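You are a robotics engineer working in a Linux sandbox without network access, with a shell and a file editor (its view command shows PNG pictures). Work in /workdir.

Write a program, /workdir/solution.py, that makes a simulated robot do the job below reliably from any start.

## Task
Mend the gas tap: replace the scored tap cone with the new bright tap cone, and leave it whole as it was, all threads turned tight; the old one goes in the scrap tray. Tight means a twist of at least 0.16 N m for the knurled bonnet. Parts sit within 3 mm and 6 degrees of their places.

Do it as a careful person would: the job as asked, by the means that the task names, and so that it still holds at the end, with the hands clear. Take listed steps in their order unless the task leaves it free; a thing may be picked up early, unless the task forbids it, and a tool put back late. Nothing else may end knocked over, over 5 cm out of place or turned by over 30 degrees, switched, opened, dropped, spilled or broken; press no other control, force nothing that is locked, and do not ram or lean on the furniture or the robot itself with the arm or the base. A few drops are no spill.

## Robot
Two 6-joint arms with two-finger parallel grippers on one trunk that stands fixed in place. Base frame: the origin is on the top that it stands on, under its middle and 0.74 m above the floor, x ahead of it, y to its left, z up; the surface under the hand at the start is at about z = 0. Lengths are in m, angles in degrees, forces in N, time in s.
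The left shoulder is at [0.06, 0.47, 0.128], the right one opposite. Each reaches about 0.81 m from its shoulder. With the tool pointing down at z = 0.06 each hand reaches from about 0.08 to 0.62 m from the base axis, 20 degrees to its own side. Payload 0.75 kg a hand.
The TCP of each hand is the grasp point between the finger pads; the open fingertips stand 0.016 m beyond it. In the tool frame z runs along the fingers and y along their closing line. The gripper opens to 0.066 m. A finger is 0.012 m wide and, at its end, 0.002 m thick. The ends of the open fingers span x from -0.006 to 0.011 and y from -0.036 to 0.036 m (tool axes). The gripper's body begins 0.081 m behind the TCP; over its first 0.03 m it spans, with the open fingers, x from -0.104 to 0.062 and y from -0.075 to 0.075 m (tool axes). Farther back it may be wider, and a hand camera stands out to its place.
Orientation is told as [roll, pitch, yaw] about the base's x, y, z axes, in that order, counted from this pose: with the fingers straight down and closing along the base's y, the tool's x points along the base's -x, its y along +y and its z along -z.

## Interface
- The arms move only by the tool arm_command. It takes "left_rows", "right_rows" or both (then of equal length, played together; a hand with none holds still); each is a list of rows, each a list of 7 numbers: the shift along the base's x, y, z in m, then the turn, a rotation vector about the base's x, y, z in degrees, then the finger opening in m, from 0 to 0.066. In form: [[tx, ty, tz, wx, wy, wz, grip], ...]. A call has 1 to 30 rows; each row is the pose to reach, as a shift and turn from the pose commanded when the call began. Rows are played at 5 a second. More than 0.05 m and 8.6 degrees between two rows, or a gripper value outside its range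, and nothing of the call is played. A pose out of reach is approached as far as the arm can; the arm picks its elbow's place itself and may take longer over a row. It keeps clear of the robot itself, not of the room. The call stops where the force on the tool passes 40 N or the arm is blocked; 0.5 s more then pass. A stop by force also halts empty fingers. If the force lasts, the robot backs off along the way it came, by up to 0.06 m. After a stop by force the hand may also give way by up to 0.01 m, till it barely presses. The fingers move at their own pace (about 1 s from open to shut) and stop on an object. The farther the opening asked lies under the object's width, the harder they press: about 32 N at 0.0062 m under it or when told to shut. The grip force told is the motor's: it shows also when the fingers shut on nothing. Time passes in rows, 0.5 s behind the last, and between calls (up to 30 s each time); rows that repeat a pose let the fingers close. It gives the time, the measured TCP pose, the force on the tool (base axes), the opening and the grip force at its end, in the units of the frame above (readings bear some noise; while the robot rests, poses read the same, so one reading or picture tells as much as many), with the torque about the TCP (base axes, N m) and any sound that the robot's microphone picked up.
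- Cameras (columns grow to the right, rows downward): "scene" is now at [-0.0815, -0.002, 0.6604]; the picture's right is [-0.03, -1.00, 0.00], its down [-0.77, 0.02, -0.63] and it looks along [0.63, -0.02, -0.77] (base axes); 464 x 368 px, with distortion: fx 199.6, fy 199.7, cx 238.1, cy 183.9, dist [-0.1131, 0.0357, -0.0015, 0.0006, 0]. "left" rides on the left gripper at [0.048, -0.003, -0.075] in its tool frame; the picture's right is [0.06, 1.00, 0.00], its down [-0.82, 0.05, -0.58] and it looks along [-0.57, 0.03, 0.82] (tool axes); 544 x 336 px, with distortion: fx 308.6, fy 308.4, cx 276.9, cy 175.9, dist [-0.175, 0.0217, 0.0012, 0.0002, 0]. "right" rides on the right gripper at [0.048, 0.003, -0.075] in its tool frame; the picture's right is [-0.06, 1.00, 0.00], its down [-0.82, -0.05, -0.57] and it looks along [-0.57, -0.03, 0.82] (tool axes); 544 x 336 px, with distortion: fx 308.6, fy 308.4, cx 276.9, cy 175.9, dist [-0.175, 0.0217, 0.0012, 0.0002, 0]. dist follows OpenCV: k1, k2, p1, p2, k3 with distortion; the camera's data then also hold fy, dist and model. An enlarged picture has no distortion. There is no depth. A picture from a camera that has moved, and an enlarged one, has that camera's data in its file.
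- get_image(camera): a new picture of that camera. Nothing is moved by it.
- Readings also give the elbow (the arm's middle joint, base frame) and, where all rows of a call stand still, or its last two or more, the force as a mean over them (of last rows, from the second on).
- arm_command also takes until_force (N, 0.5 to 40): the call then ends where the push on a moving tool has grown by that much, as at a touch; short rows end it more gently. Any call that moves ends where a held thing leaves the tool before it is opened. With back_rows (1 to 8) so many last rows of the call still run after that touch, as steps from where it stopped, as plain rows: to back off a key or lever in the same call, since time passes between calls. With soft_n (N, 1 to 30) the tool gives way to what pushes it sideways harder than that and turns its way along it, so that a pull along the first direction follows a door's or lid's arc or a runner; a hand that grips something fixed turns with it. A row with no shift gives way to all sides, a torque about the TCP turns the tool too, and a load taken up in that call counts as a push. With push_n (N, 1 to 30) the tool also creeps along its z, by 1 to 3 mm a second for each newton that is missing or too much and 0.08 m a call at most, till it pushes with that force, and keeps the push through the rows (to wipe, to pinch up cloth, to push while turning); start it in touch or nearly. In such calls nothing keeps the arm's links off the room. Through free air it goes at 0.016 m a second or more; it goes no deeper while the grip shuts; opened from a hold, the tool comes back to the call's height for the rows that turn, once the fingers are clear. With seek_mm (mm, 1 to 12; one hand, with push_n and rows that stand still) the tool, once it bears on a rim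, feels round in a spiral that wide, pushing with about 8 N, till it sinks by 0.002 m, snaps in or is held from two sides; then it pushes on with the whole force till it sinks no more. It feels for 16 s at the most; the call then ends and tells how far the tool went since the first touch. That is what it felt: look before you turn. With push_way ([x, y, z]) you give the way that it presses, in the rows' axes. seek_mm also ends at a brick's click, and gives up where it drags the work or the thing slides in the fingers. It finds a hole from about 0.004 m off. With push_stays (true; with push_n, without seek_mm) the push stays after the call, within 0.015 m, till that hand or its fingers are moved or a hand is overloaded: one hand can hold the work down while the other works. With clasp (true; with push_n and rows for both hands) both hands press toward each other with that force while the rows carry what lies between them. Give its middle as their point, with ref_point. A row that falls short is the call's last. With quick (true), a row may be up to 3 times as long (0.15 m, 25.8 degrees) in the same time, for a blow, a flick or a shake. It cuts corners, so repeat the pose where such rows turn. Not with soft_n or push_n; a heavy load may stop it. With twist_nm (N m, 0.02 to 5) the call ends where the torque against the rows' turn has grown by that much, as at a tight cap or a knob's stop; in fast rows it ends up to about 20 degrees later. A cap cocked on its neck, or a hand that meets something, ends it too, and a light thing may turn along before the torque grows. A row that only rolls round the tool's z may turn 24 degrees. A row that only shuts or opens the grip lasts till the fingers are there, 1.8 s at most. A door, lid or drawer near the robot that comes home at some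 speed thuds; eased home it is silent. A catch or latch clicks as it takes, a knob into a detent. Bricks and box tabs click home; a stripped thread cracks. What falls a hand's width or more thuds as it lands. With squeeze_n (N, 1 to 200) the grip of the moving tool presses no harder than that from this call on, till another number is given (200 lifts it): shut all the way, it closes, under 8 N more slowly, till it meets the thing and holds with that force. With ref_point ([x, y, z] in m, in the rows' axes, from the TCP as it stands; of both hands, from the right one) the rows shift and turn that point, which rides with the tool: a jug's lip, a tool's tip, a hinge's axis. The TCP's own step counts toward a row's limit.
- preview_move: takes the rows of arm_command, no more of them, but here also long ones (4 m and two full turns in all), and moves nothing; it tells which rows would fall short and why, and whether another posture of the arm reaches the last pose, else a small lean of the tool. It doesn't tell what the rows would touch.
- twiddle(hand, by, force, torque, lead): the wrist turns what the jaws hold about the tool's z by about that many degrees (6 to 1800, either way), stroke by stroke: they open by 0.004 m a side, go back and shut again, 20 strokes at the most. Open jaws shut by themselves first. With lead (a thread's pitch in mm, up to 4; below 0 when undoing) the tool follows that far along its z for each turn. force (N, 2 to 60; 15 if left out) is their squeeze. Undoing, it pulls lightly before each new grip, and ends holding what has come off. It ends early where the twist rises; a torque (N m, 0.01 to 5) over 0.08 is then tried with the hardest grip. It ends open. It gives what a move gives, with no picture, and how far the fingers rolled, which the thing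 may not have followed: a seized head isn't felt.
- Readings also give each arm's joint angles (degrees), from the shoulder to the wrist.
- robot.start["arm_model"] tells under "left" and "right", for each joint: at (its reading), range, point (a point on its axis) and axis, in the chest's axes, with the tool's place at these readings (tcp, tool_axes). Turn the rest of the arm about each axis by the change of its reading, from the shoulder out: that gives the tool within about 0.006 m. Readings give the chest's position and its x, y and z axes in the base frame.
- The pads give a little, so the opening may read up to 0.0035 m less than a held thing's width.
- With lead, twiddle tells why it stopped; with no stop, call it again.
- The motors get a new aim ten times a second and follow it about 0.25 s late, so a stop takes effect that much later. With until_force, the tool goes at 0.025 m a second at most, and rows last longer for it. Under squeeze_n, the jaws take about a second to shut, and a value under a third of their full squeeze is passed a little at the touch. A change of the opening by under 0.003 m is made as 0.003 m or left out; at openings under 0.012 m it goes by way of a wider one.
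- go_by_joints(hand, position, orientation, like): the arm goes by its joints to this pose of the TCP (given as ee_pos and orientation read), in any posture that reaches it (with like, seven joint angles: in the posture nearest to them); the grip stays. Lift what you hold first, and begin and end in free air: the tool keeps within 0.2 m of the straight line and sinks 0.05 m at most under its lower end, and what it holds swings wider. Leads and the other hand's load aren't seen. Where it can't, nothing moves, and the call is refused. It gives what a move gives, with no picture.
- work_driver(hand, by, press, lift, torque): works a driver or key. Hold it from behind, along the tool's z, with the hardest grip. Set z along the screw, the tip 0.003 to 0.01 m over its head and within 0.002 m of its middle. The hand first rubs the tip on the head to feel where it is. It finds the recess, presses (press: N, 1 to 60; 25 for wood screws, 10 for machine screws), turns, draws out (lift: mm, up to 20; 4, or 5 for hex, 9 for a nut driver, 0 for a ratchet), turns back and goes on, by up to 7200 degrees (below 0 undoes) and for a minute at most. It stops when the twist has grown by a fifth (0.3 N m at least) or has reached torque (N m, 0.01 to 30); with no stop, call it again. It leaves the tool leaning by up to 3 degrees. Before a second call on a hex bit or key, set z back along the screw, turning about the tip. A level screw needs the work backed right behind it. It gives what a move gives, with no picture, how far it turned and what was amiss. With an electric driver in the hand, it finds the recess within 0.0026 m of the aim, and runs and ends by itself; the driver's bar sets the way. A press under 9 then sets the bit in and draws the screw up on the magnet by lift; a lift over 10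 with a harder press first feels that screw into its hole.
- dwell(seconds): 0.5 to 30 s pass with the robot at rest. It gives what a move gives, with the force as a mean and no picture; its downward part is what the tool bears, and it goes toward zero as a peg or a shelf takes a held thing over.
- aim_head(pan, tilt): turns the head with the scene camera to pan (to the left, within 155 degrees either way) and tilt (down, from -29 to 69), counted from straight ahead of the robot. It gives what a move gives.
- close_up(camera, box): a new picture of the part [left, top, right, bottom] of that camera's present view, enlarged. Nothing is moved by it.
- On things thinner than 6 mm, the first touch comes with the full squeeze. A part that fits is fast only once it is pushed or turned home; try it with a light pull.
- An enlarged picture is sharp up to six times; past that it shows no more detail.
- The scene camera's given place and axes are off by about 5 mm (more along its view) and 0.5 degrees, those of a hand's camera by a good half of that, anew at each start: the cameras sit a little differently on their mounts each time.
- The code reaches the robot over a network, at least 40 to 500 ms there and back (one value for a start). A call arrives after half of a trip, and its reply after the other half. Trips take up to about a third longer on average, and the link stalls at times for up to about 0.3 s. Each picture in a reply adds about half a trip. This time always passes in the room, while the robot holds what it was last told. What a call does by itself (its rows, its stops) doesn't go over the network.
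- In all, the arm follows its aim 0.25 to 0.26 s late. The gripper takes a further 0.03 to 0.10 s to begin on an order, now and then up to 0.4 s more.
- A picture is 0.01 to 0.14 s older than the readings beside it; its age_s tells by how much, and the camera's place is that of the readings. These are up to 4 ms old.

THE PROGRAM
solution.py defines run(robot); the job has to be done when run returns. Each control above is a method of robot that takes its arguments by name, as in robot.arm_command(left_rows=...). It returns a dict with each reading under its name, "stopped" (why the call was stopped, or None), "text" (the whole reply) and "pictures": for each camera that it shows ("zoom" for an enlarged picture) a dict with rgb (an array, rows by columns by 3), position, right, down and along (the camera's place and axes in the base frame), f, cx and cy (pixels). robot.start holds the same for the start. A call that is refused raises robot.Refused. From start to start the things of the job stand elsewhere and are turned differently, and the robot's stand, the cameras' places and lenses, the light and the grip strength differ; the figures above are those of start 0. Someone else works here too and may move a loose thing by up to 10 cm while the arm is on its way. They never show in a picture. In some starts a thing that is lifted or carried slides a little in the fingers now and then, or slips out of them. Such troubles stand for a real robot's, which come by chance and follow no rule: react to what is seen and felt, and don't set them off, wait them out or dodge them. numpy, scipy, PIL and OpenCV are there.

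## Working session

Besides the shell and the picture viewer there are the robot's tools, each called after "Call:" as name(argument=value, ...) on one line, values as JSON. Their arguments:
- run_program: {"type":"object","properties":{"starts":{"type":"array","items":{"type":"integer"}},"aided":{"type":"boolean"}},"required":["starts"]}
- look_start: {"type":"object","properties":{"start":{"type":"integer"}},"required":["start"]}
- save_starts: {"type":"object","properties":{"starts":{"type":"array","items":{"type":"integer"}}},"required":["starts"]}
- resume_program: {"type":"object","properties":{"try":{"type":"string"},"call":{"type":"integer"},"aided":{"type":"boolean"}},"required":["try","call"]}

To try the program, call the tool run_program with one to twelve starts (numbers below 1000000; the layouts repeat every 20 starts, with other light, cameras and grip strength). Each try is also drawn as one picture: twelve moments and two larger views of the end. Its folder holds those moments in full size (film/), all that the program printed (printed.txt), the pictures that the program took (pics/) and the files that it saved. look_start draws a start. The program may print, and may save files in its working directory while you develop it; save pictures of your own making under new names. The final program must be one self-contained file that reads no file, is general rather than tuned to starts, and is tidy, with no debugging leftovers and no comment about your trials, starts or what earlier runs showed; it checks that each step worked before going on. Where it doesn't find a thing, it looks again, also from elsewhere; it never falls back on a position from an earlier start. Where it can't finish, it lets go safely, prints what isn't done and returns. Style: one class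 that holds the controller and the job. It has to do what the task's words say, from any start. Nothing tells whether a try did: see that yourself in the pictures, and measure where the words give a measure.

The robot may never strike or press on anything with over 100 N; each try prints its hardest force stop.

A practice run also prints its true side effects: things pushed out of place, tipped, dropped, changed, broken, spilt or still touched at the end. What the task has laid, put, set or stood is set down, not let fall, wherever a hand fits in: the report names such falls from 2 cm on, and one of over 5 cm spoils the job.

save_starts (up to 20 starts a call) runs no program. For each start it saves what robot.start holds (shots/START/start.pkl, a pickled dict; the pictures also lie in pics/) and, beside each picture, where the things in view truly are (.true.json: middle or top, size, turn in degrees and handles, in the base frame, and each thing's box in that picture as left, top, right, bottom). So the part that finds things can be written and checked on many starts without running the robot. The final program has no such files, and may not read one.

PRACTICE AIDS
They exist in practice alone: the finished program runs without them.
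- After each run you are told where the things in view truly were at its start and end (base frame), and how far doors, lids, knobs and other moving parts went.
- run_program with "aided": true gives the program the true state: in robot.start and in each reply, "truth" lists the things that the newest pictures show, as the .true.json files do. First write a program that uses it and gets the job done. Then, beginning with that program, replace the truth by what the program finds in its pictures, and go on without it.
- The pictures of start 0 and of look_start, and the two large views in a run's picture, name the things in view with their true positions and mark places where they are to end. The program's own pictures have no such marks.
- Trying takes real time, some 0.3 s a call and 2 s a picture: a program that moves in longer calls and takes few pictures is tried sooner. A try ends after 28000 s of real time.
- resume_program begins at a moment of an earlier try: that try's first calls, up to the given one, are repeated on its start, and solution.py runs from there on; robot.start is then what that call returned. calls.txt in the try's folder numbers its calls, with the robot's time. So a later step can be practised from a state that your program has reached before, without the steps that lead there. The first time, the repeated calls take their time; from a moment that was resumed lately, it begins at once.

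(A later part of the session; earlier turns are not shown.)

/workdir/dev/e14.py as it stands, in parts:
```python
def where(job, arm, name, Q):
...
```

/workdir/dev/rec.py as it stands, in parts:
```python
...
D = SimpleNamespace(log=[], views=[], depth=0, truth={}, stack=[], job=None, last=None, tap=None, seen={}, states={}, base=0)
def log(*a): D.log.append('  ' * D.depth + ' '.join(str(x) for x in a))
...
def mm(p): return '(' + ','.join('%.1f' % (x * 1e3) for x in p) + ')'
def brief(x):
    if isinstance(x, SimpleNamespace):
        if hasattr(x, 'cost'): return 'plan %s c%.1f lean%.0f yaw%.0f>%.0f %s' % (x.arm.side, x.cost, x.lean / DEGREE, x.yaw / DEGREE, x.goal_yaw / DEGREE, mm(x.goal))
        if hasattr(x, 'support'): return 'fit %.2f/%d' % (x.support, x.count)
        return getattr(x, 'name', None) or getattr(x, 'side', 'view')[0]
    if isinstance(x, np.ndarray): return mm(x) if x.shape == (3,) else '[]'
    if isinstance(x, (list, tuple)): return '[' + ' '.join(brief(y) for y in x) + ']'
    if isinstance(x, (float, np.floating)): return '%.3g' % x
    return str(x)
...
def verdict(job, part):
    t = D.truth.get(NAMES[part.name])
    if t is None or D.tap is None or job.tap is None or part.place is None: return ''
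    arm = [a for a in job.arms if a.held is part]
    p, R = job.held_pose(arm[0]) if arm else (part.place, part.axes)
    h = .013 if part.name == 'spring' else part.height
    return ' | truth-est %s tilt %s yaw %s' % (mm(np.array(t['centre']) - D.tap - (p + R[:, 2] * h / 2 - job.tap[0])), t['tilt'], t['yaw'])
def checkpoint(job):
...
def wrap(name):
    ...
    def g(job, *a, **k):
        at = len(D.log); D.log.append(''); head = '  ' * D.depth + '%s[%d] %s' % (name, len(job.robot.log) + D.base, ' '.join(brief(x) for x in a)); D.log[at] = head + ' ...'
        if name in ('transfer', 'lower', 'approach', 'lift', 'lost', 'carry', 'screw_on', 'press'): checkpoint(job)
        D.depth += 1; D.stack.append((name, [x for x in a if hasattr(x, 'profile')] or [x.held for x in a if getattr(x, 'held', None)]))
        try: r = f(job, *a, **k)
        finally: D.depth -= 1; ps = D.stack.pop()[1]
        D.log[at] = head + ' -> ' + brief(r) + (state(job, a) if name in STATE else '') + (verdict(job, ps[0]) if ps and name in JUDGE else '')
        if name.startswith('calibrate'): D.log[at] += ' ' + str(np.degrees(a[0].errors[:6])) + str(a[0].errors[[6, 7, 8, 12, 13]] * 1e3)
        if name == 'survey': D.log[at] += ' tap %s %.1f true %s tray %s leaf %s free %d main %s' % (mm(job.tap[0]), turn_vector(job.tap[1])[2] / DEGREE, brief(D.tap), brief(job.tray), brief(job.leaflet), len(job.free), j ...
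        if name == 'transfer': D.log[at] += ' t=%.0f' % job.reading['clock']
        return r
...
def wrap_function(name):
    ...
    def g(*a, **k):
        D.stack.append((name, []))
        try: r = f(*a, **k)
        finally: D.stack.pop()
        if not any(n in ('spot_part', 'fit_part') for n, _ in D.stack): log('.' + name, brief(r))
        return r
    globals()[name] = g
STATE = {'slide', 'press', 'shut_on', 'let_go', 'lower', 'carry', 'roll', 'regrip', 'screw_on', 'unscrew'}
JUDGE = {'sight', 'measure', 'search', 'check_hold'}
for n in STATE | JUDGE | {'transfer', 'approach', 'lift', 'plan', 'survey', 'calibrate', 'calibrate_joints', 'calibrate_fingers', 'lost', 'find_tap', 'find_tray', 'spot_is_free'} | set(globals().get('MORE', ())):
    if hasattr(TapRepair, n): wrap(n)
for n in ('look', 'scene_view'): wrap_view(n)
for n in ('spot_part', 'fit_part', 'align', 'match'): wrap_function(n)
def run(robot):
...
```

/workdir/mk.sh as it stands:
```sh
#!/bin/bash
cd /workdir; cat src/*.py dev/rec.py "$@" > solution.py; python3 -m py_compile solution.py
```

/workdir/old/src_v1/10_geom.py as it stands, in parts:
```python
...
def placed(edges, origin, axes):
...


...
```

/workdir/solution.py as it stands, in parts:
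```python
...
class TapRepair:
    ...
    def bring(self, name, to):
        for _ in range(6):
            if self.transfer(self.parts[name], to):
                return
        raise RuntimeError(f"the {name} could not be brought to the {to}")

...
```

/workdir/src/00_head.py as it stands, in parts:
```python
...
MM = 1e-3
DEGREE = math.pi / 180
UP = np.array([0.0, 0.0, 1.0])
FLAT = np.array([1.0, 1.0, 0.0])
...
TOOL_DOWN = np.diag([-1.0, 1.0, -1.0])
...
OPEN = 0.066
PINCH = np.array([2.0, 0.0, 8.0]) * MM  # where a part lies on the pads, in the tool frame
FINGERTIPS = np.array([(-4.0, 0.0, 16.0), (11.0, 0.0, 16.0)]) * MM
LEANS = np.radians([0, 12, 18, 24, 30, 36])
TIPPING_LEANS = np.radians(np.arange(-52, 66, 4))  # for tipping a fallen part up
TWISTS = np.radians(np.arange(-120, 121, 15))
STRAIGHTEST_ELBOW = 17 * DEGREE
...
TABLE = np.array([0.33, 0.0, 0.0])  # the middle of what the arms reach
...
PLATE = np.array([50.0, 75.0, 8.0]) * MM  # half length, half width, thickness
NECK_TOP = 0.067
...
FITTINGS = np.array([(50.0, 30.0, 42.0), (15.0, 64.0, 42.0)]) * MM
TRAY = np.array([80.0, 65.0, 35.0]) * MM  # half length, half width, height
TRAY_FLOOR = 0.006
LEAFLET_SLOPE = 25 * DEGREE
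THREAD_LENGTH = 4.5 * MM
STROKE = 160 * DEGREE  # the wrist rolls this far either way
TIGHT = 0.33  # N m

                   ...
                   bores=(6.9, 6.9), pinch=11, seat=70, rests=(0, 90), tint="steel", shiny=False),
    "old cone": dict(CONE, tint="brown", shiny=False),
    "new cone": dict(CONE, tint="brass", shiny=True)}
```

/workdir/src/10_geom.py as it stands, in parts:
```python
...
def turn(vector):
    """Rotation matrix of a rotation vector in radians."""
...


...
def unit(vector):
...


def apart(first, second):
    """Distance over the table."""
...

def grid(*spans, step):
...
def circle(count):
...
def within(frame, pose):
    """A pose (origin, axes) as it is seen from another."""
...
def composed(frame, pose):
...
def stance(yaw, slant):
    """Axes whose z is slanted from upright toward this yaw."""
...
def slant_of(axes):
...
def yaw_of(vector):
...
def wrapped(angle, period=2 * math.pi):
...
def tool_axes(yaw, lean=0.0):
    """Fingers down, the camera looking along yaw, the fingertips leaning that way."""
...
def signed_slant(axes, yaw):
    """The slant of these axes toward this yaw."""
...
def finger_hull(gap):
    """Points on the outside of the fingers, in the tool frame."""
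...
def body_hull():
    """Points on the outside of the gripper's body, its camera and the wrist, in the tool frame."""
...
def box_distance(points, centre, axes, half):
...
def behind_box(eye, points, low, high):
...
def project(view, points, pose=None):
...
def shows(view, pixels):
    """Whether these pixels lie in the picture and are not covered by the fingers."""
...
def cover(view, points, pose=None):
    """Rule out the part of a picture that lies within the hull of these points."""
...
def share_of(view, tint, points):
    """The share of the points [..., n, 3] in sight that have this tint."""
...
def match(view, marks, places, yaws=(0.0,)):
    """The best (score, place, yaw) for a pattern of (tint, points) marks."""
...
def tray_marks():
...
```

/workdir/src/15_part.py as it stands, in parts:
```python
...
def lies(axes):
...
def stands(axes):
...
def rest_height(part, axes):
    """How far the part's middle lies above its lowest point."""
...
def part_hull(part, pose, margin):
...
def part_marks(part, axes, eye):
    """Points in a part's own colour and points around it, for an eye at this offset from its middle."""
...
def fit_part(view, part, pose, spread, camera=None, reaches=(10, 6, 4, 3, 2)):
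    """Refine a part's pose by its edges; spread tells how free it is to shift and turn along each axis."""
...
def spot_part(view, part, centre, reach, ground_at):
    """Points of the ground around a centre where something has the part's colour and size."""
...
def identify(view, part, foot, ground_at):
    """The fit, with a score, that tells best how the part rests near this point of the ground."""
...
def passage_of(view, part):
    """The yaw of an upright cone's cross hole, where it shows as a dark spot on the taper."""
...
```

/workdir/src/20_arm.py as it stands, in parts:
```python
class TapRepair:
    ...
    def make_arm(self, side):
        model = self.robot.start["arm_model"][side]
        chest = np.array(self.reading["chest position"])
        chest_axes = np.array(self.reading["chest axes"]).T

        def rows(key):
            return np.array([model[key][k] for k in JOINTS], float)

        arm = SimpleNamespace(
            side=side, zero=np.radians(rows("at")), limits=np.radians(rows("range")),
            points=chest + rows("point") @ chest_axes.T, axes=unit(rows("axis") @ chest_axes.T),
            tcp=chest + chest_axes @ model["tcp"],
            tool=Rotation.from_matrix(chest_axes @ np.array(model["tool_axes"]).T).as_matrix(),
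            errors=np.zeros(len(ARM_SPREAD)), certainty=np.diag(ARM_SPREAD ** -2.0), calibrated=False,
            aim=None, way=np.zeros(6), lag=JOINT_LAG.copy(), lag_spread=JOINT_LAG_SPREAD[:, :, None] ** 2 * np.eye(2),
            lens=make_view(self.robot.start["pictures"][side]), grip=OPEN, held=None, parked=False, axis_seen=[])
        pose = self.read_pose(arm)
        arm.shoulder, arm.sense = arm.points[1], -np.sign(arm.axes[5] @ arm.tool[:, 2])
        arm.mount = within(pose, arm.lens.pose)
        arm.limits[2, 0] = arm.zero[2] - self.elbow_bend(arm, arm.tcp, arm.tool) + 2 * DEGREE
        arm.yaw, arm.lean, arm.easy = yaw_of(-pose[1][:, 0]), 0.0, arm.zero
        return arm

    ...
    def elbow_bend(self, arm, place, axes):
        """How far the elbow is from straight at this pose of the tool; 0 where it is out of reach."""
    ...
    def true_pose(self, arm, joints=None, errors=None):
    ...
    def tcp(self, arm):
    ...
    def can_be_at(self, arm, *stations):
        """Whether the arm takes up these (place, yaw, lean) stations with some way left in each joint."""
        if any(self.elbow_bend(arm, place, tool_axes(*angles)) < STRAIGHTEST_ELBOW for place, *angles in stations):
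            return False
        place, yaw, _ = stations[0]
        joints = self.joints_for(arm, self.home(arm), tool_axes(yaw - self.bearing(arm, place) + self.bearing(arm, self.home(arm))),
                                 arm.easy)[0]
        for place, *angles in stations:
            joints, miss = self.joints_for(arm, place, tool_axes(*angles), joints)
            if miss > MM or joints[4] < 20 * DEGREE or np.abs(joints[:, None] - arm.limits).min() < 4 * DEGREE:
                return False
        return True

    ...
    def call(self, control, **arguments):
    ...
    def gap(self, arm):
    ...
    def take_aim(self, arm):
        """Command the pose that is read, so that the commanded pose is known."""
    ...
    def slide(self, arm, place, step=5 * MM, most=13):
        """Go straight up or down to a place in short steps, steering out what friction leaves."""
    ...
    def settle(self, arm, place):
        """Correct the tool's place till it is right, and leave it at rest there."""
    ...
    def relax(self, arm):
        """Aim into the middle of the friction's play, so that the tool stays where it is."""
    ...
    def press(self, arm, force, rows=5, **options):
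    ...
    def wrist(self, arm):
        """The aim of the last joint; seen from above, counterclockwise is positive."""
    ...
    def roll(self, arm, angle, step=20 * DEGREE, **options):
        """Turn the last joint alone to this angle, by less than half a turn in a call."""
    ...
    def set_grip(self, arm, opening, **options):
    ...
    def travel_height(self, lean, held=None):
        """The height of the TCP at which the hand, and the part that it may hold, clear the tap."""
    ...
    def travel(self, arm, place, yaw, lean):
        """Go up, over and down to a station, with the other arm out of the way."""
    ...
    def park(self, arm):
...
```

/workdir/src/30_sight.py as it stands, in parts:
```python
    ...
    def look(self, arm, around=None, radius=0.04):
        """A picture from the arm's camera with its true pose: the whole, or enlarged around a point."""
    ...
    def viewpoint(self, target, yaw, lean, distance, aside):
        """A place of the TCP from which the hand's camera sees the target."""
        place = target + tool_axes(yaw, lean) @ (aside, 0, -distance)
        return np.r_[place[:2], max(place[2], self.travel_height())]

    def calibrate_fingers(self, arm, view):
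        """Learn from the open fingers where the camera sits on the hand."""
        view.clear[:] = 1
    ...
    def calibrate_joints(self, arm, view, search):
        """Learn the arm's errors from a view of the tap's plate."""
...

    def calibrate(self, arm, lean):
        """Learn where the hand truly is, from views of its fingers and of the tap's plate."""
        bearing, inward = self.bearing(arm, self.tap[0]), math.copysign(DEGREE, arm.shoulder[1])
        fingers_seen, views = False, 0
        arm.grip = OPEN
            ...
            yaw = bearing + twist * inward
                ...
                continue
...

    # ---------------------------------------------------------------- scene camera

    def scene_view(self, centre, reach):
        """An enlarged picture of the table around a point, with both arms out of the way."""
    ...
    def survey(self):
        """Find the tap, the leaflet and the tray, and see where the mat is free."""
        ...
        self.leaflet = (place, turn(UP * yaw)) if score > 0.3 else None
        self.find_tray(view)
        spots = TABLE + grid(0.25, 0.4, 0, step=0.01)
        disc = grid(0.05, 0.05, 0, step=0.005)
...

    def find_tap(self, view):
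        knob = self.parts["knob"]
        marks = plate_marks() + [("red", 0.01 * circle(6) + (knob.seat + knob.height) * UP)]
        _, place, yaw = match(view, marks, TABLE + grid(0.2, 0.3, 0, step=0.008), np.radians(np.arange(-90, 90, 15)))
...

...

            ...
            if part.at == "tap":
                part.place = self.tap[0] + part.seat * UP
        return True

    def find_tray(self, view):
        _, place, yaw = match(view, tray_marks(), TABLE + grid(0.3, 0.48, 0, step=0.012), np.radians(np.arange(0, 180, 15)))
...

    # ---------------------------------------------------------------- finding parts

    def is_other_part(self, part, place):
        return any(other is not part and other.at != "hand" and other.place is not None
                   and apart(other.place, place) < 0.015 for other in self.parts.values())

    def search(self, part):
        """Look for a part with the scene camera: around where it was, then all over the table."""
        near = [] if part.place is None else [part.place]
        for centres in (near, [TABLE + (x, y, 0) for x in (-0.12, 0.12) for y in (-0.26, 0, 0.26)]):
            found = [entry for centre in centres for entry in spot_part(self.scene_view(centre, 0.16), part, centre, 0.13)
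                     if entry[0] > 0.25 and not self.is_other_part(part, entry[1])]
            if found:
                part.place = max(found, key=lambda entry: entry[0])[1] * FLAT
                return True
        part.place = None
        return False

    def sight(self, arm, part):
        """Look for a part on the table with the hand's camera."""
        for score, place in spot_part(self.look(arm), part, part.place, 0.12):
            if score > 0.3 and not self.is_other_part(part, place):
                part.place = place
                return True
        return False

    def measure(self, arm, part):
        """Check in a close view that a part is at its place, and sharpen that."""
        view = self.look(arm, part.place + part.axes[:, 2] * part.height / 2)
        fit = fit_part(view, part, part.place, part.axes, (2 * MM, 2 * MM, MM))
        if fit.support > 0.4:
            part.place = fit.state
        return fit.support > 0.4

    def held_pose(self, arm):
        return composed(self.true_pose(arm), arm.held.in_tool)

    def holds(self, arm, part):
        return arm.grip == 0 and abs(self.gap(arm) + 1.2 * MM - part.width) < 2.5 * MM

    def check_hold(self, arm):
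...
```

```bash
cd /workdir && python3 - <<'E'
s=open('src/20_arm.py').read()
a=s.index("        place, yaw, _ = stations[0]"); b=s.index("        for place, *angles in stations:\n            joints, miss")
s=s[:a]+'''        place, yaw, _ = stations[0]
        joints = arm.zero.copy()
        joints[0] += arm.axes[0, 2] * (self.bearing(arm, place) - self.bearing(arm, arm.tcp))
        joints[5] = arm.sense * (yaw - self.bearing(arm, place))
'''+s[b:]
s=s.replace("arm.yaw, arm.lean, arm.easy = yaw_of(-pose[1][:, 0]), 0.0, arm.zero","arm.yaw, arm.lean = yaw_of(-pose[1][:, 0]), 0.0")
open('src/20_arm.py','w').write(s)

s=open('src/30_sight.py').read()
s=s.replace('''        place = target + tool_axes(yaw, lean) @ (aside, 0, -distance)
        return np.r_[place[:2], max(place[2], self.travel_height())]''','''        place = target + tool_axes(yaw, lean) @ (aside, 0, -distance)
        return np.r_[place[:2], max(place[2], self.travel_height(lean))], yaw, lean

    def lookout(self, place, yaw, lean):
        return self.viewpoint(place * FLAT + 0.03 * UP, yaw, np.clip(lean, 0, 0.5), 0.1, 0.05)''')
s=s.replace('"""A place of the TCP from which the hand\'s camera sees the target."""','"""A station from which the hand\'s camera sees the target."""')
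a=s.index('    def calibrate(self'); b=s.index('    # ---------------------------------------------------------------- scene camera')
s=s[:a]+'''    def calibrate(self, arm):
        """Learn where the hand truly is, from views of its fingers and of the tap's plate."""
        bearing, inward = self.bearing(arm, self.tap[0]), math.copysign(DEGREE, arm.shoulder[1])
        fingers_seen, views = False, 0
        arm.grip = OPEN
        for twist, distance, aside in ((0, 0.18, 0.09), (45, 0.17, 0.08), (-30, 0.17, 0.08), (15, 0.1, 0.08),
                                       (0, 0.15, 0.05), (25, 0.2, 0.1), (-15, 0.19, 0.11), (35, 0.14, 0.1)):
            yaw = bearing + twist * inward
            stations = (self.viewpoint(self.tap[0] + 0.03 * UP, yaw, lean, distance, aside)
                        for lean in (LEANS if arm is self.main else LEANS[2:]))
            station = next((station for station in stations if self.can_be_at(arm, station)), None)
            if station is None:
                continue
            if not fingers_seen:
                self.travel(arm, arm.shoulder * (1, 0.6, 0) + (0.14 + 0.02 * views, 0, 0.22), yaw, 0.0)
                fingers_seen = self.calibrate_fingers(arm, self.look(arm))
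            self.travel(arm, *station)
            views += self.calibrate_joints(arm, self.look(arm), search=views == 0)
            if fingers_seen and views >= 5:
                break
        if not fingers_seen or views < 3:
            raise RuntimeError(f"the {arm.side} hand could not be set against the tap")
        arm.calibrated = True

    def tap_axis(self, arm):
        """Where this arm finds the tap's axis on the table."""
        return np.median([self.tap[0]] + arm.axis_seen, axis=0) * FLAT

'''+s[b:]
s=s.replace("(knob.seat + knob.height) * UP","(knob.seat + 2 * knob.half) * UP").replace("part.place = self.tap[0] + part.seat * UP","part.place = self.tap[0] + (part.seat + part.half) * UP")
a=s.index('    # ---------------------------------------------------------------- finding parts')
s=s[:a]+'''    # ---------------------------------------------------------------- finding parts

    def ground_at(self, place):
        """The height and the tint of what a part would rest on here."""
        for frame, half, ground in ((self.tray, TRAY, (TRAY_FLOOR, "red")), (self.tap, PLATE, (PLATE[2], "slate"))):
            if frame and (np.abs((place - frame[0]) @ frame[1]) < half)[:2].all():
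                return ground
        return 0.0, "mat"

    def spot(self, view, part, centre, reach):
        """Points around a centre where this part may rest; the other parts and the leaflet are ruled out."""
        for other in self.parts.values():
            if other is not part and other.seen:
                cover(view, part_hull(other, (other.place, other.axes), 2 * MM))
        return [foot for foot in spot_part(view, part, centre, reach, self.ground_at)
                if not self.leaflet or (foot - self.leaflet[0]) @ self.leaflet[1][:, 0] < 0]

    def guesses(self, part):
        """Places to look at for a part: what the scene camera suggests, then all the table."""
        last = TABLE if part.place is None else part.place * FLAT
        tiles = [TABLE + (x, y, 0) for x in (-0.12, 0.12) for y in (-0.26, 0, 0.26)]
        for centres, least in (([last], 0.6), (tiles, 0.25)):
            fits = []
            for centre in centres:
                view = self.scene_view(centre, 0.17)
                fits += [identify(view, part, foot, self.ground_at) for foot in self.spot(view, part, centre, 0.14)]
            yield from [fit.place for fit in sorted(fits, key=lambda fit: -fit.score)[:4] if fit.score > least]
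        yield from sorted(TABLE + grid(0.16, 0.32, 0, step=0.16), key=lambda place: apart(place, last))

    def find(self, part):
        """Find a part that is not where it was thought to be."""
        if part.at == "perch" and self.find_on_tap(part):
            return
        part.at, tried = "table", []
        for place in self.guesses(part):
            if all(apart(place, other) > 0.03 for other in tried):
                tried.append(place)
                arm = self.go_and_look(place)
                if arm and self.sight(arm, part, place):
                    return
        raise RuntimeError(f"the {part.name} was not found")

    def go_and_look(self, place):
        """Bring the handiest camera to a lookout over this place, and return its arm."""
        choices = []
        for arm in self.arms:
            for lean in LEANS[::2]:
                for twist in TWISTS[::2]:
                    station = self.lookout(place, self.bearing(arm, place) + twist, lean)
                    eye = composed((station[0], tool_axes(*station[1:])), arm.mount)[0] - self.tap[0]
                    hidden = behind_box(eye, np.array([place - self.tap[0]]), (-0.05, -0.05, 0), (0.05, 0.05, self.stack_top()))
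                    cost = self.awkwardness(arm, station, self.walls()) + 3 * hidden[0] + 3 * (not arm.calibrated)
                    choices.append((cost, arm, station))
        for cost, arm, station in sorted(choices, key=lambda choice: choice[0]):
            if cost < math.inf and self.can_be_at(arm, station):
                if not arm.calibrated:
                    self.calibrate(arm)
                arm.grip = OPEN
                self.travel(arm, *station)
                return arm
        return None

    def sight(self, arm, part, centre):
        """Look around a point with the hand's camera for where and how a loose part rests."""
        fits = []
        for foot in sorted(self.spot(self.look(arm), part, centre, 0.12), key=lambda foot: apart(foot, centre)):
            fits.append(identify(self.look(arm, foot + part.half * UP, 0.05), part, foot, self.ground_at))
            if fits[-1].score > 0.6:
                break
        best = max(fits, key=lambda fit: fit.score, default=None)
        part.seen = best is not None and best.score > 0.3
        if part.seen:
            part.place, part.axes = best.place, best.axes
            part.at = "tray" if self.ground_at(best.place)[1] == "red" else "table"
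        return part.seen

    def find_on_tap(self, part):
        """See whether a part that slipped over the tap has stayed on it."""
        arm = self.main
        axis = self.tap_axis(arm)
        arm.grip = OPEN
        self.travel(arm, axis + self.travel_height(0) * UP, self.bearing(arm, axis), 0.0)
        seat = axis + (part.seat + part.half) * UP
        view = self.look(arm, seat + 0.01 * UP, 0.05)
        fits = [fit_part(view, part, (seat + rise * UP, part.axes), (3 * MM, 3 * MM, 3 * MM, 0.1, 0.1, 0))
                for rise in np.arange(0, 0.04, 0.005)]
        best = max(fits, key=lambda fit: self.likeness(view, part, fit) - 3 * np.linalg.norm(fit.place - seat))
        part.seen = self.likeness(view, part, best) > 0.3
        if part.seen:
            part.place, part.axes = best.place, best.axes
        return part.seen

    def likeness(self, view, part, fit):
        """How well a fit agrees with the picture, by edges and by colour."""
        own = part_marks(part, fit.axes, view.pose[0] - fit.place)[0]
        return fit.support * min(1.0, 0.4 + share_of(view, part.tint, fit.place + own))

    def measure(self, arm, part):
        """Check in a close view that a part is at its place, and sharpen that."""
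        view = self.look(arm, part.place)
        fit = fit_part(view, part, (part.place, part.axes), (2 * MM, 2 * MM, MM, 0, 0, 0.1 * lies(part.axes)))
        if self.likeness(view, part, fit) < 0.25:
            return False
        if part.at != "tap" or part.name != "spring":
            part.place, part.axes = fit.place, fit.axes
            if part.at == "tap" and fit.support > 0.55:
                arm.axis_seen.append(fit.place)
        return True

    def read_passage(self, arm, part):
        """See which way a standing cone's cross hole runs, and make that its x."""
        first = arm.yaw
        for twist in np.radians([0, 70, -70, 40, -40]):
            station = self.lookout(part.place, first + twist, 0.45)
            if self.awkwardness(arm, station, self.walls()) < math.inf and self.can_be_at(arm, station):
                self.travel(arm, *station)
                view = self.look(arm, part.place, 0.03)
                part.place = fit_part(view, part, (part.place, part.axes), (2 * MM, 2 * MM, MM, 0, 0, 0)).place
                yaw = passage_of(view, part)
                if yaw is not None:
                    part.axes = turn(UP * yaw)
                    return

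    def held_pose(self, arm):
        return composed(self.true_pose(arm), arm.held.in_tool)

    def holds(self, arm, part):
        return arm.grip == 0 and abs(self.gap(arm) + 1.2 * MM - part.width) < 2.5 * MM

    def check_hold(self, arm):
        """Whether the part is still held; sees how it lies in the fingers by now."""
        part = arm.held
        if not self.holds(arm, part):
            return False
        view = self.look(arm, self.held_pose(arm)[0])
        (origin, axes), up = part.in_tool, tool_axes(0, arm.lean)[2]
        clear = part.name != "spring"  # the coil's outline does not tell a shift across from one down
        fits = [fit_part(view, part, (origin - sunk * up + (across * clear, 0, 0), axes),
                         (3 * MM * clear, 0.3 * MM, 3 * MM, 0, 0.06 * clear, 0), view.in_tool)
                for sunk in (0, 4 * MM, 8 * MM) for across in (0, 4 * MM, -4 * MM)]
        best = max(fits, key=lambda fit: fit.support - 20 * np.linalg.norm(fit.place - origin))
        if best.support > 0.5:
            part.in_tool = best.place, best.axes
        return True
'''
open('src/30_sight.py','w').write(s)
E
cat > src/40_job.py <<'E'

    # ---------------------------------------------------------------- planning

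    def stack_top(self):
        return max([NECK_TOP] + [part.place[2] + part.half if part.at == "perch" else part.seat + 2 * part.half
                                 for part in self.parts.values() if part.at in ("tap", "perch")])

    def walls(self):
        """The tall things, as boxes (centre, axes, half sides): the robot's trunk and the leaflet."""
        boxes = [(np.zeros(3), np.eye(3), (0.05, 0.05, 0.8))]
        if self.leaflet:
            boxes.append((*composed(self.leaflet, ((0.02, 0, 0), turn([0, LEAFLET_SLOPE, 0]))), (0.02, 0.23, 0.31)))
        return boxes

    def obstacles(self, part, on_tap):
        """All the boxes that the hand has to clear when it works at this part."""
        boxes = self.walls() + [(*self.tap, half) for half in (PLATE, *FITTINGS)]
        if not on_tap:
            boxes.append((*self.tap, (0.02, 0.02, self.stack_top())))
        if self.tray:
            for outward in circle(4):
                half = np.where(np.abs(outward) > 0.5, 0.004, TRAY)
                boxes.append((*composed(self.tray, (outward * (TRAY - 0.007), np.eye(3))), half))
        for other in self.parts.values():
            if other is not part and other.seen and other.at in ("table", "tray"):
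                boxes.append((other.place, other.axes, (0.75 * other.radius, 0.75 * other.radius, other.half)))
        return boxes

    def room(self, pose, boxes, opening=OPEN):
        """How far the hand at this pose keeps from the boxes, and its body from the table."""
        body, fingers = (pose[0] + hull @ pose[1].T for hull in (body_hull(), finger_hull(opening)))
        return min([body[:, 2].min()] + [box_distance(np.concatenate([body, fingers]), *box).min() for box in boxes])

    def awkwardness(self, arm, station, boxes, opening=OPEN):
        """The cost of having the hand at a station; infinite where it does not fit."""
        place, yaw, lean = station
        pose = place, tool_axes(yaw, lean)
        bend, twist = self.elbow_bend(arm, *pose), abs(yaw - self.bearing(arm, place))
        room = self.room(pose, boxes, opening) if bend > STRAIGHTEST_ELBOW else 0
        if room < MM:
            return math.inf
        return 0.6 * twist + 2.5 * abs(lean) + 4 * max(0, 0.6 - bend) + 200 * max(0, 0.02 - room)

    def can_work_at(self, arm, station, held=None):
        """Whether the arm reaches a station, and the place over it from which it comes down."""
        place, yaw, lean = station
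        return self.can_be_at(arm, station, (np.r_[place[:2], self.travel_height(lean, held)], yaw, lean))

    def grip_on(self, part, yaw, lean, goal_lean):
        """The station that takes a part so that the fingertips clear the ground now and at its goal."""
        tool = tool_axes(yaw, lean)
        pinch = PINCH * (0, 0, 1) if part.name == "bonnet" else PINCH
        height = part.pinch if stands(part.axes) or part.half > 0.02 else 0.0
        origin, axes = pinch - height * (tool.T @ part.axes)[:, 2], tool.T @ part.axes
        for upright in (tool_axes(0, lean), tool_axes(0, goal_lean)):
            ground = origin @ upright[2] - rest_height(part, upright @ axes)
            origin = origin - upright[2] * max(0, ground + 1.5 * MM - (FINGERTIPS @ upright[2]).min())
        return part.place - tool @ origin, yaw, lean

    def setting(self, part, in_tool, foot, yaw, slant):
        """The station at which a part that is held so rests on this point at this slant."""
        origin, axes = in_tool
        lean = wrapped(signed_slant(TOOL_DOWN @ axes, 0) - slant)
        return foot + rest_height(part, stance(0, slant)) * UP - tool_axes(yaw, lean) @ origin, yaw, lean

    def best_goal(self, arm, part, in_tool, feet, slant):
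        """The cheapest way to set a part that is held so on one of these points, or None."""
        boxes, goals = self.obstacles(part, feet[0][2] > 0.03), []
        for rank, foot in enumerate(feet):
            for twist in TWISTS:
                station = self.setting(part, in_tool, foot, self.bearing(arm, foot) + twist, slant)
                cost = 0.5 * rank + self.awkwardness(arm, station, boxes, part.width + 0.02)
                cost += 3 * abs(math.cos(twist) * math.sin(slant))  # lying across the arm, it is easy to tip up
                goals.append(SimpleNamespace(cost=cost, foot=foot, yaw=station[1], slant=slant, station=station))
        held = SimpleNamespace(**{**vars(part), "in_tool": in_tool})
        return next((goal for goal in sorted(goals, key=lambda goal: goal.cost)
                     if goal.cost < math.inf and self.can_work_at(arm, goal.station, held)), None)

    def holds_for(self, arm, part, slant):
        """The ways in which this arm could take a part that is to end at this slant."""
        bearing, on_tap = self.bearing(arm, part.place), part.at in ("tap", "perch")
        boxes, yaws = self.obstacles(part, on_tap), bearing + TWISTS
        if lies(part.axes):
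            yaws = bearing + wrapped(yaw_of(part.axes[:, 2]) + np.array([0, math.pi]) - bearing)
        leans = LEANS if abs(slant - slant_of(part.axes)) < 1 else TIPPING_LEANS
        for yaw in yaws:
            failures = sum(side == arm.side and abs(wrapped(yaw - other)) < 0.5 for side, other in part.failed)
            for lean in [0.0] if part.name == "bonnet" and part.at == "tap" else leans:
                for goal_slant in {slant, -slant}:
                    goal_lean = wrapped(lean + signed_slant(part.axes, yaw) - goal_slant)
                    if not TIPPING_LEANS[0] <= goal_lean <= TIPPING_LEANS[-1]:
                        continue
                    station = self.grip_on(part, yaw, lean, goal_lean)
                    cost, opening = min((self.awkwardness(arm, station, boxes, opening) + more, opening)
                                        for opening, more in ((min(part.width + 0.028, OPEN), 0), (part.width + 0.01, 2)))
                    yield SimpleNamespace(cost=cost + 2 * failures + (arm is not self.main), arm=arm, station=station,
                                          opening=opening, slant=goal_slant, goal_lean=goal_lean)

    def best_hold(self, part, to, slant):
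        """The cheapest hold by which a part can be brought there at this slant, or None."""
        holds = [hold for arm in self.arms for hold in self.holds_for(arm, part, slant) if hold.cost < math.inf]
        best, least, rated = None, math.inf, set()
        for hold in sorted(holds, key=lambda hold: hold.cost):
            arm, (place, yaw, lean) = hold.arm, hold.station
            kind = arm.side, lean, hold.slant, hold.goal_lean > 0
            if hold.cost > least or kind in rated or not self.can_work_at(arm, hold.station):
                continue
            lookout = self.lookout(part.place, yaw, lean)
            if part.at in ("table", "tray") and not (self.awkwardness(arm, lookout, self.walls()) < math.inf
                                                     and self.can_be_at(arm, lookout)):
                continue
            rated.add(kind)
            in_tool = within((place, tool_axes(yaw, lean)), (part.place, part.axes))
            goal = self.best_goal(arm, part, in_tool, self.places_on(to, arm, part), hold.slant)
            if goal and hold.cost + goal.cost < least:
                best, least, hold.to = hold, hold.cost + goal.cost, to
        return best

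    def plan(self, part, to):
        """The next hold on the way: straight there, or to a free spot on which the part is better placed."""
        slant = part.rests[np.abs(part.rests - slant_of(part.axes)).argmin()]
        if stands(part.axes) or to == "tray":
            steps = [(to, slant), ("table", slant)]
        else:
            steps = [("table", 0.0 if lies(part.axes) else part.rests[1]), ("table", slant)]
        for step in steps:
            hold = self.best_hold(part, *step)
            if hold:
                return hold
        raise RuntimeError(f"no hand can get at the {part.name}")

    def places_on(self, to, arm, part):
        """Points on which to set a part's foot, the best first."""
        if to == "tap":
            return [self.tap_axis(arm) + (part.seat + THREAD_LENGTH * (part.name == "bonnet")) * UP]
        if to == "tray":
            return [composed(self.tray, ((shift, 0, TRAY_FLOOR), np.eye(3)))[0] for shift in (0, 0.025, -0.025)]
        spots = self.free
        cost = apart(spots, self.tap[0]) + 10 * np.maximum(0, 0.15 - apart(spots, self.tap[0]))
        cost += 5 * np.maximum(0, np.abs(apart(spots, self.main.shoulder) - 0.38) - 0.11)
        cost += 5 * np.maximum(0, 0.19 - apart(spots, 0)) + 5 * np.maximum(0, apart(spots, arm.shoulder) - 0.6)
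        if self.leaflet:
            cost += 5 * np.maximum(0, 0.15 + (spots - self.leaflet[0]) @ self.leaflet[1][:, 0])
        for other in self.parts.values():
            if other is not part and other.seen and other.at == "table":
                cost += 10 * np.maximum(0, 0.1 - apart(spots, other.place))
        chosen = []
        for spot in spots[np.argsort(cost)]:
            if len(chosen) < 4 and all(apart(spot, other) > 0.05 for other in chosen):
                chosen.append(spot)
        return chosen

    # ---------------------------------------------------------------- handling

    def approach(self, part, hold):
        """Bring the open fingers around a part, looking at it again and again on the way."""
        arm, (_, yaw, lean) = hold.arm, hold.station

        def station():
            swing = wrapped(yaw_of(part.axes[:, 2]) - yaw, math.pi) if lies(part.axes) else 0.0
            return self.grip_on(part, yaw + swing, lean, hold.goal_lean)

        arm.grip = OPEN
        if part.at in ("table", "tray"):
            place, axes = part.place, part.axes
            self.travel(arm, *self.lookout(place, yaw, lean))
            if not self.sight(arm, part, place) or apart(part.place, place) > 0.015 or axes[:, 2] @ part.axes[:, 2] < 0.97:
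                return False
            if part.name == "new cone" and hold.to == "tap":
                self.read_passage(arm, part)
        place, *angles = station()
        arm.grip = hold.opening
        if self.travel(arm, place + (0.035 if lean < 0.7 else 0.018) * UP, *angles):
            return self.give_up(part, hold)
        for last in (False, True):
            if not self.measure(arm, part) and part.at != "tap":
                part.seen = False
                return self.give_up(part, hold)
            place, arm.yaw, _ = station()
            if not last and self.slide(arm, place) and self.tcp(arm)[2] > place[2] + 3 * MM:
                return self.give_up(part, hold)
            if not last or apart(self.tcp(arm), place) > 1.5 * MM:
                self.settle(arm, place)
        return True

    def give_up(self, part, hold):
        """Leave a part that could not be taken this way."""
        part.failed.append((hold.arm.side, hold.station[1]))
        self.set_grip(hold.arm, hold.opening)
        self.withdraw(hold.arm)
        return False

    def withdraw(self, arm):
        self.slide(arm, self.tcp(arm) + (0.035 if arm.lean < 0.7 else 0.018) * UP, step=0.01)

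    def shut_on(self, arm, part):
        self.set_grip(arm, 0, squeeze_n=18 if part.name == "spring" else 200)
        return self.holds(arm, part)

    def take(self, part, hold):
        """Grip a part and lift it clear of what it stands on or in."""
        arm, was = hold.arm, part.at
        if not self.approach(part, hold):
            return False
        if part.name == "bonnet" and was == "tap":
            self.unscrew(arm, part)
        if not self.shut_on(arm, part):
            return self.give_up(part, hold)
        start = self.tcp(arm)
        origin, axes = within(self.true_pose(arm), (part.place, part.axes))
        part.in_tool = origin * (1, 0, 1), turn(np.cross(axes[:, 2], unit(axes[:, 2] * (1, 0, 1)))) @ axes
        arm.held, part.at, part.seen = part, "hand", False
        rise = self.stack_top() + 0.008 + part.half - part.place[2] if was in ("tap", "perch") else 0.012
        stopped = self.slide(arm, start + rise * UP, most=32 if part.name == "knob" else 13)
        if not self.holds(arm, part):
            return self.lose(arm)
        if stopped and self.tcp(arm)[2] < start[2] + 5 * MM:
            self.let_go(arm, was)
            return self.give_up(part, hold)
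        return self.check_hold(arm) or self.lose(arm)

    def lose(self, arm):
        """Note that the held part has left the fingers."""
        part = arm.held
        part.place, part.axes = self.held_pose(arm)
        part.at = "perch" if apart(part.place, self.tap[0]) < 0.03 else "table"
        arm.held = None
        self.set_grip(arm, OPEN)
        self.call("dwell", seconds=3)
        return False

    def let_go(self, arm, at):
        part = arm.held
        part.place, part.axes = self.held_pose(arm)
        part.at, part.seen, arm.held = at, True, None
        self.relax(arm)
        self.set_grip(arm, min(part.width + 0.02, OPEN))

    def carry(self, arm, goal, to):
        """Bring the held part over its goal."""
        part = arm.held
        foot = np.r_[goal.foot[:2], self.stack_top() + 0.012 if to == "tap" else goal.foot[2] + 0.06]
        stopped = self.travel(arm, *self.setting(part, part.in_tool, foot, goal.yaw, goal.slant))
        return self.check_hold(arm) and not stopped

    def is_clear(self, arm, foot, to):
        """Whether the hand's camera shows bare mat, or the tray's floor, around this point."""
        view = self.look(arm)
        cover(view, part_hull(arm.held, self.held_pose(arm), 3 * MM))
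        disc = grid(0.033, 0.033, 0, step=0.003)
        points = foot + disc[apart(disc, 0) < 0.034]
        points = points[shows(view, project(view, points))]
        return len(points) < 20 or share_of(view, "red" if to == "tray" else "mat", points) > 0.9

    def lower(self, arm, goal, seek):
        """Lower the held part till it rests; whether it has come down all the way."""
        part = arm.held

        def station(rise):
            return self.setting(part, part.in_tool, goal.foot + rise * UP, goal.yaw, goal.slant)

        def short():
            return self.tcp(arm)[2] - station(0)[0][2]

        _, arm.yaw, arm.lean = station(0)
        self.slide(arm, station(3 * MM)[0])
        if self.holds(arm, part):
            self.press(arm, 2)
        if seek and short() > 4 * MM and self.holds(arm, part):
            self.press(arm, 8, seek_mm=5)
        return self.holds(arm, part) and short() < 4 * MM

    def put(self, arm, to, slant):
        """Set the held part down; where that does not work out, on a free spot."""
        part = arm.held
        for attempt, to in enumerate([to] * 4 + ["table"] * 3):
            goal = self.best_goal(arm, part, part.in_tool, self.places_on(to, arm, part), slant)
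            if goal and self.carry(arm, goal, to):
                if to != "tap" and not self.is_clear(arm, goal.foot, to):
                    self.free = self.free[apart(self.free, goal.foot) > 0.05]
                    if to == "tray":
                        self.find_tray()
                    continue
                over = self.tcp(arm)
                if self.lower(arm, goal, seek=to == "tap" and attempt > 0):
                    self.let_go(arm, to)
                    part.axes = turn(np.cross(part.axes[:, 2], stance(goal.yaw, slant)[:, 2])) @ part.axes
                    part.place = goal.foot + rest_height(part, part.axes) * UP
                    self.withdraw(arm)
                    if not self.measure(arm, part):
                        part.at, part.seen = "perch" if to == "tap" else "table", False
                    return
                if self.holds(arm, part):
                    self.slide(arm, over)
            if not self.holds(arm, part):
                self.lose(arm)
                return
        raise RuntimeError(f"the {part.name} could not be set down")

    def bring(self, name, to):
        """Bring a part to the table, the tray or the tap, whatever befalls it on the way."""
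        part = self.parts[name]
        part.failed = []
        for _ in range(16):
            if not part.seen:
                self.find(part)
            if part.at == to and (to == "tray" or stands(part.axes)):
                return
            if to == "tray":
                self.find_tray()
            hold = self.plan(part, to)
            if not hold.arm.calibrated:
                self.calibrate(hold.arm)
            if self.take(part, hold):
                self.put(hold.arm, hold.to, hold.slant)
        raise RuntimeError(f"the {name} could not be brought to the {to}")

    # ---------------------------------------------------------------- work on the tap

    def reach_for(self, part):
        """Bring the main hand's open fingers straight down around a part on the tap."""
        arm = self.main
        for twist in (0, 0.5, -0.5):
            station = self.grip_on(part, self.bearing(arm, part.place) + twist, 0.0, 0.0)
            if self.approach(part, SimpleNamespace(arm=arm, station=station, goal_lean=0.0, opening=min(part.width + 0.028, OPEN))):
                return arm
        raise RuntimeError(f"the hand did not get to the {part.name}")

    def open_and_roll(self, arm, part, angle):
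        """Let go of a part on the tap, roll the wrist to this angle and centre the fingers on the part."""
        self.relax(arm)
        self.set_grip(arm, part.width + 0.015)
        self.roll(arm, angle)
        self.settle(arm, self.grip_on(part, arm.yaw, 0.0, 0.0)[0])

    def regrip(self, arm, part, angle):
        for _ in range(3):
            self.open_and_roll(arm, part, angle)
            if self.shut_on(arm, part):
                return
        raise RuntimeError(f"the {part.name} could not be gripped")

    def leave(self, arm, part):
        self.open_and_roll(arm, part, 0.0)
        self.withdraw(arm)

    def unscrew(self, arm, part):
        """Turn the bonnet off its thread; the open fingers end around it as they began."""
        angle, turned = self.wrist(arm), 0.0
        part.place = self.tap_axis(arm) + (part.seat + THREAD_LENGTH / 2 + part.half) * UP
        for _ in range(8):
            self.regrip(arm, part, -STROKE)
            self.roll(arm, STROKE)
            turned += (self.wrist(arm) + STROKE) * self.holds(arm, part)
            if turned > THREAD_TURN + math.pi / 2:
                break
        part.place = part.place + THREAD_LENGTH / 2 * UP
        self.open_and_roll(arm, part, angle)

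    def tighten(self, arm, part):
        """With a fresh grip, turn the bonnet on in small steps; whether it holds against the full twist."""
        self.regrip(arm, part, 0.0)
        rest = self.reading[arm.side + "_moment"][2]
        for _ in range(14):
            self.roll(arm, self.wrist(arm) - 2 * DEGREE)
            if self.reading[arm.side + "_moment"][2] - max(rest, 0) > TIGHT:
                return self.holds(arm, part)
        return False

    def screw_on(self, part):
        """Run the bonnet down its thread and tighten it; whether it is home and tight."""
        arm, turned, tight = self.reach_for(part), 0.0, False
        part.place = self.tap_axis(arm) + (part.seat + THREAD_LENGTH / 2 + part.half) * UP
        for _ in range(8):
            self.regrip(arm, part, STROKE)
            push = dict(push_n=4) if turned < 2 * math.pi or turned > THREAD_TURN + math.pi else {}
            stopped = self.roll(arm, -STROKE, step=12 * DEGREE, twist_nm=0.2, **push)
            turned += STROKE - self.wrist(arm)
            tight = bool(stopped) and self.tighten(arm, part)
            if tight:
                break
        self.leave(arm, part)
        part.place = part.place - THREAD_LENGTH / 2 * UP
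        return tight and turned > 0.7 * THREAD_TURN and self.measure(arm, part)

    def press_home(self, part):
        """Push the knob down its spindle; whether it has snapped on."""
        arm = self.reach_for(part)
        for force in (20, 25, 30, 30):
            if "snap" not in self.heard:
                self.regrip(arm, part, self.wrist(arm))
                self.press(arm, force, rows=8)
        self.leave(arm, part)
        return "snap" in self.heard and self.measure(arm, part)

    def line_up(self, part):
        """Turn the cone in its seat so that its cross hole runs along the pipes."""
        angle = wrapped(yaw_of(self.tap[1][:, 1]) - yaw_of(part.axes[:, 0]), math.pi)
        arm = self.reach_for(part)
        self.regrip(arm, part, self.wrist(arm))
        self.roll(arm, self.wrist(arm) + angle)
        self.leave(arm, part)
        part.axes = turn(UP * angle) @ part.axes
        return self.measure(arm, part)

    def fit(self, name, finish=None):
        """Put a part on the tap and finish it there; one that does not go home is taken off and put on anew."""
        for _ in range(3):
            self.heard = ""
            self.bring(name, "tap")
            if finish is None or finish(self.parts[name]):
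                return
            self.bring(name, "table")
        raise RuntimeError(f"the {name} would not go home")

    # ---------------------------------------------------------------- the job

    def get_ready(self):
        for arm in self.arms:
            self.take_aim(arm)
        self.survey()
        self.calibrate(self.main)
        self.find(self.parts["new cone"])

    def retire(self):
        """Set down what is held, and take the hands out of the way."""
        for arm in self.arms:
            if arm.held:
                self.slide(arm, self.tcp(arm) * FLAT, most=9)
                self.let_go(arm, "table")
            self.set_grip(arm, OPEN)
            self.park(arm)

    def mend(self):
        steps = [("find the tap, the tray and the new cone", self.get_ready),
                 ("pull off the knob", self.bring, "knob", "table"),
                 ("unscrew the bonnet", self.bring, "bonnet", "table"),
                 ("take out the spindle", self.bring, "spindle", "table"),
                 ("take out the spring", self.bring, "spring", "table"),
                 ("put the scored cone in the scrap tray", self.bring, "old cone", "tray"),
                 ("put in the new cone", self.fit, "new cone", self.line_up),
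                 ("put back the spring", self.fit, "spring"),
                 ("put back the spindle", self.fit, "spindle"),
                 ("screw the bonnet tight", self.fit, "bonnet", self.screw_on),
                 ("press the knob home", self.fit, "knob", self.press_home)]
        try:
            while steps:
                _, action, *arguments = steps[0]
                action(*arguments)
                steps.pop(0)
            print("The tap is mended.")
        except (RuntimeError, self.robot.Refused) as trouble:
            print(f"Stopped: {trouble}. Not done: {'; '.join(step[0] for step in steps)}.")
        try:
            self.retire()
        except self.robot.Refused as trouble:
            print(f"The hands are not clear: {trouble}")
E
python3 - <<'E'
s=open('/workdir/src/00_head.py').read()
s=s.replace("THREAD_LENGTH = 4.5 * MM\n","THREAD_LENGTH = 4.5 * MM\nTHREAD_TURN = 1080 * DEGREE\n")
open('/workdir/src/00_head.py','w').write(s)
s=open('/workdir/src/30_sight.py').read()
s=s.replace("        self.find_tray(view)\n","        self.find_tray()\n")
a=s.index("    def find_tray"); b=s.index("    # ---------------------------------------------------------------- finding parts")
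s=s[:a]+'''    def find_tray(self):
        """Find the scrap tray: in a view of the whole table, then in views of its two ends."""
        for centre, reach in ((TABLE, 0.4), (TABLE - (0, 0.3, 0), 0.3), (TABLE + (0, 0.3, 0), 0.3)):
            view, marks = self.scene_view(centre, reach), tray_marks()
            _, place, yaw = match(view, marks, centre + grid(0.75 * reach, 1.2 * reach, 0, step=0.012),
                                  np.radians(np.arange(0, 180, 15)))
            score, place, yaw = match(view, marks, place + grid(0.012, 0.012, 0, step=0.003),
                                      yaw + np.radians(np.arange(-12, 13, 3)))
            if score > 0.4:
                self.tray = place, turn(UP * yaw)
                return
        raise RuntimeError("the scrap tray was not found")

'''+s[b:]
open('/workdir/src/30_sight.py','w').write(s)
s=open('/workdir/dev/rec.py').read()
s=s.replace('''        if hasattr(x, 'cost'): return 'plan %s c%.1f lean%.0f yaw%.0f>%.0f %s' % (x.arm.side, x.cost, x.lean / DEGREE, x.yaw / DEGREE, x.goal_yaw / DEGREE, mm(x.goal))
        if hasattr(x, 'support'): return 'fit %.2f/%d' % (x.support, x.count)''','''        if hasattr(x, 'goal_lean'): return 'hold %s c%.1f yaw%.0f lean%.0f>%.0f open%.0f %s s%.0f' % (x.arm.side, getattr(x, 'cost', 0), x.station[1] / DEGREE, x.station[2] / DEGREE, x.goal_lean / DEGREE, x.opening * 1e3, getattr(x, 'to', ''), getattr(x, 'slant', 0) / DEGREE)
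        if hasattr(x, 'foot'): return 'goal c%.1f %s yaw%.0f lean%.0f' % (x.cost, mm(x.foot), x.yaw / DEGREE, x.station[2] / DEGREE)
        if hasattr(x, 'support'): return 'fit %.2f/%d' % (x.support, x.count) + (' score %.2f' % x.score if hasattr(x, 'score') else '') + (' %s s%.0f y%.0f' % (mm(x.place), slant_of(x.axes) / DEGREE, yaw_of(x.axes[:, 2]) / DEGREE) if hasattr(x, 'place') else '')''')
s=s.replace('''    h = .013 if part.name == 'spring' else part.height
    return ' | truth-est %s tilt %s yaw %s' % (mm(np.array(t['centre']) - D.tap - (p + R[:, 2] * h / 2 - job.tap[0])), t['tilt'], t['yaw'])''','''    return ' | truth-est %s tilt %s/%.0f yaw %s/%.0f' % (mm(np.array(t['centre']) - D.tap - (p - job.tap[0])), t['tilt'], slant_of(R) / DEGREE, t['yaw'], yaw_of(R[:, 0]) / DEGREE)''')
s=s.replace("if name in ('transfer', 'lower', 'approach', 'lift', 'lost', 'carry', 'screw_on', 'press'): checkpoint(job)","if name in ('bring', 'take', 'put', 'find', 'lower', 'screw_on', 'press_home'): checkpoint(job)")
s=s.replace("if name == 'transfer': D.log","if name == 'bring': D.log")
s=s.replace("if not any(n in ('spot_part', 'fit_part') for n, _ in D.stack)","if not any(n in ('spot_part', 'fit_part', 'identify', 'check_hold') for n, _ in D.stack)")
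a=s.index("STATE = {"); b=s.index("    if hasattr(TapRepair, n): wrap(n)")
s=s[:a]+'''STATE = {'slide', 'settle', 'press', 'shut_on', 'let_go', 'lower', 'carry', 'roll', 'screw_on', 'unscrew', 'tighten'}
JUDGE = {'sight', 'measure', 'find', 'check_hold', 'find_on_tap', 'read_passage', 'line_up'}
for n in STATE | JUDGE | {'bring', 'take', 'put', 'approach', 'plan', 'survey', 'calibrate', 'calibrate_joints', 'calibrate_fingers', 'lose', 'find_tap', 'find_tray', 'is_clear', 'give_up', 'go_and_look', 'press_home', 'likeness', 'move_over'} | set(globals().get('MORE', ())):
'''+s[b:]
s=s.replace("for n in ('spot_part', 'fit_part', 'align', 'match')","for n in ('spot_part', 'identify', 'fit_part', 'align', 'passage_of')")
s=s.replace("        D.log[at] = head + ' -> '","        if name == 'move_over' and r is None and len(D.log) == at + 1: D.log.pop(); return r\n        D.log[at] = head + ' -> '")
open('/workdir/dev/rec.py','w').write(s)
E
./mk.sh && wc -l src/*
```

```text
   90 src/00_head.py
  320 src/10_geom.py
  192 src/15_part.py
  295 src/20_arm.py
  312 src/30_sight.py
  457 src/40_job.py
 1666 total
```

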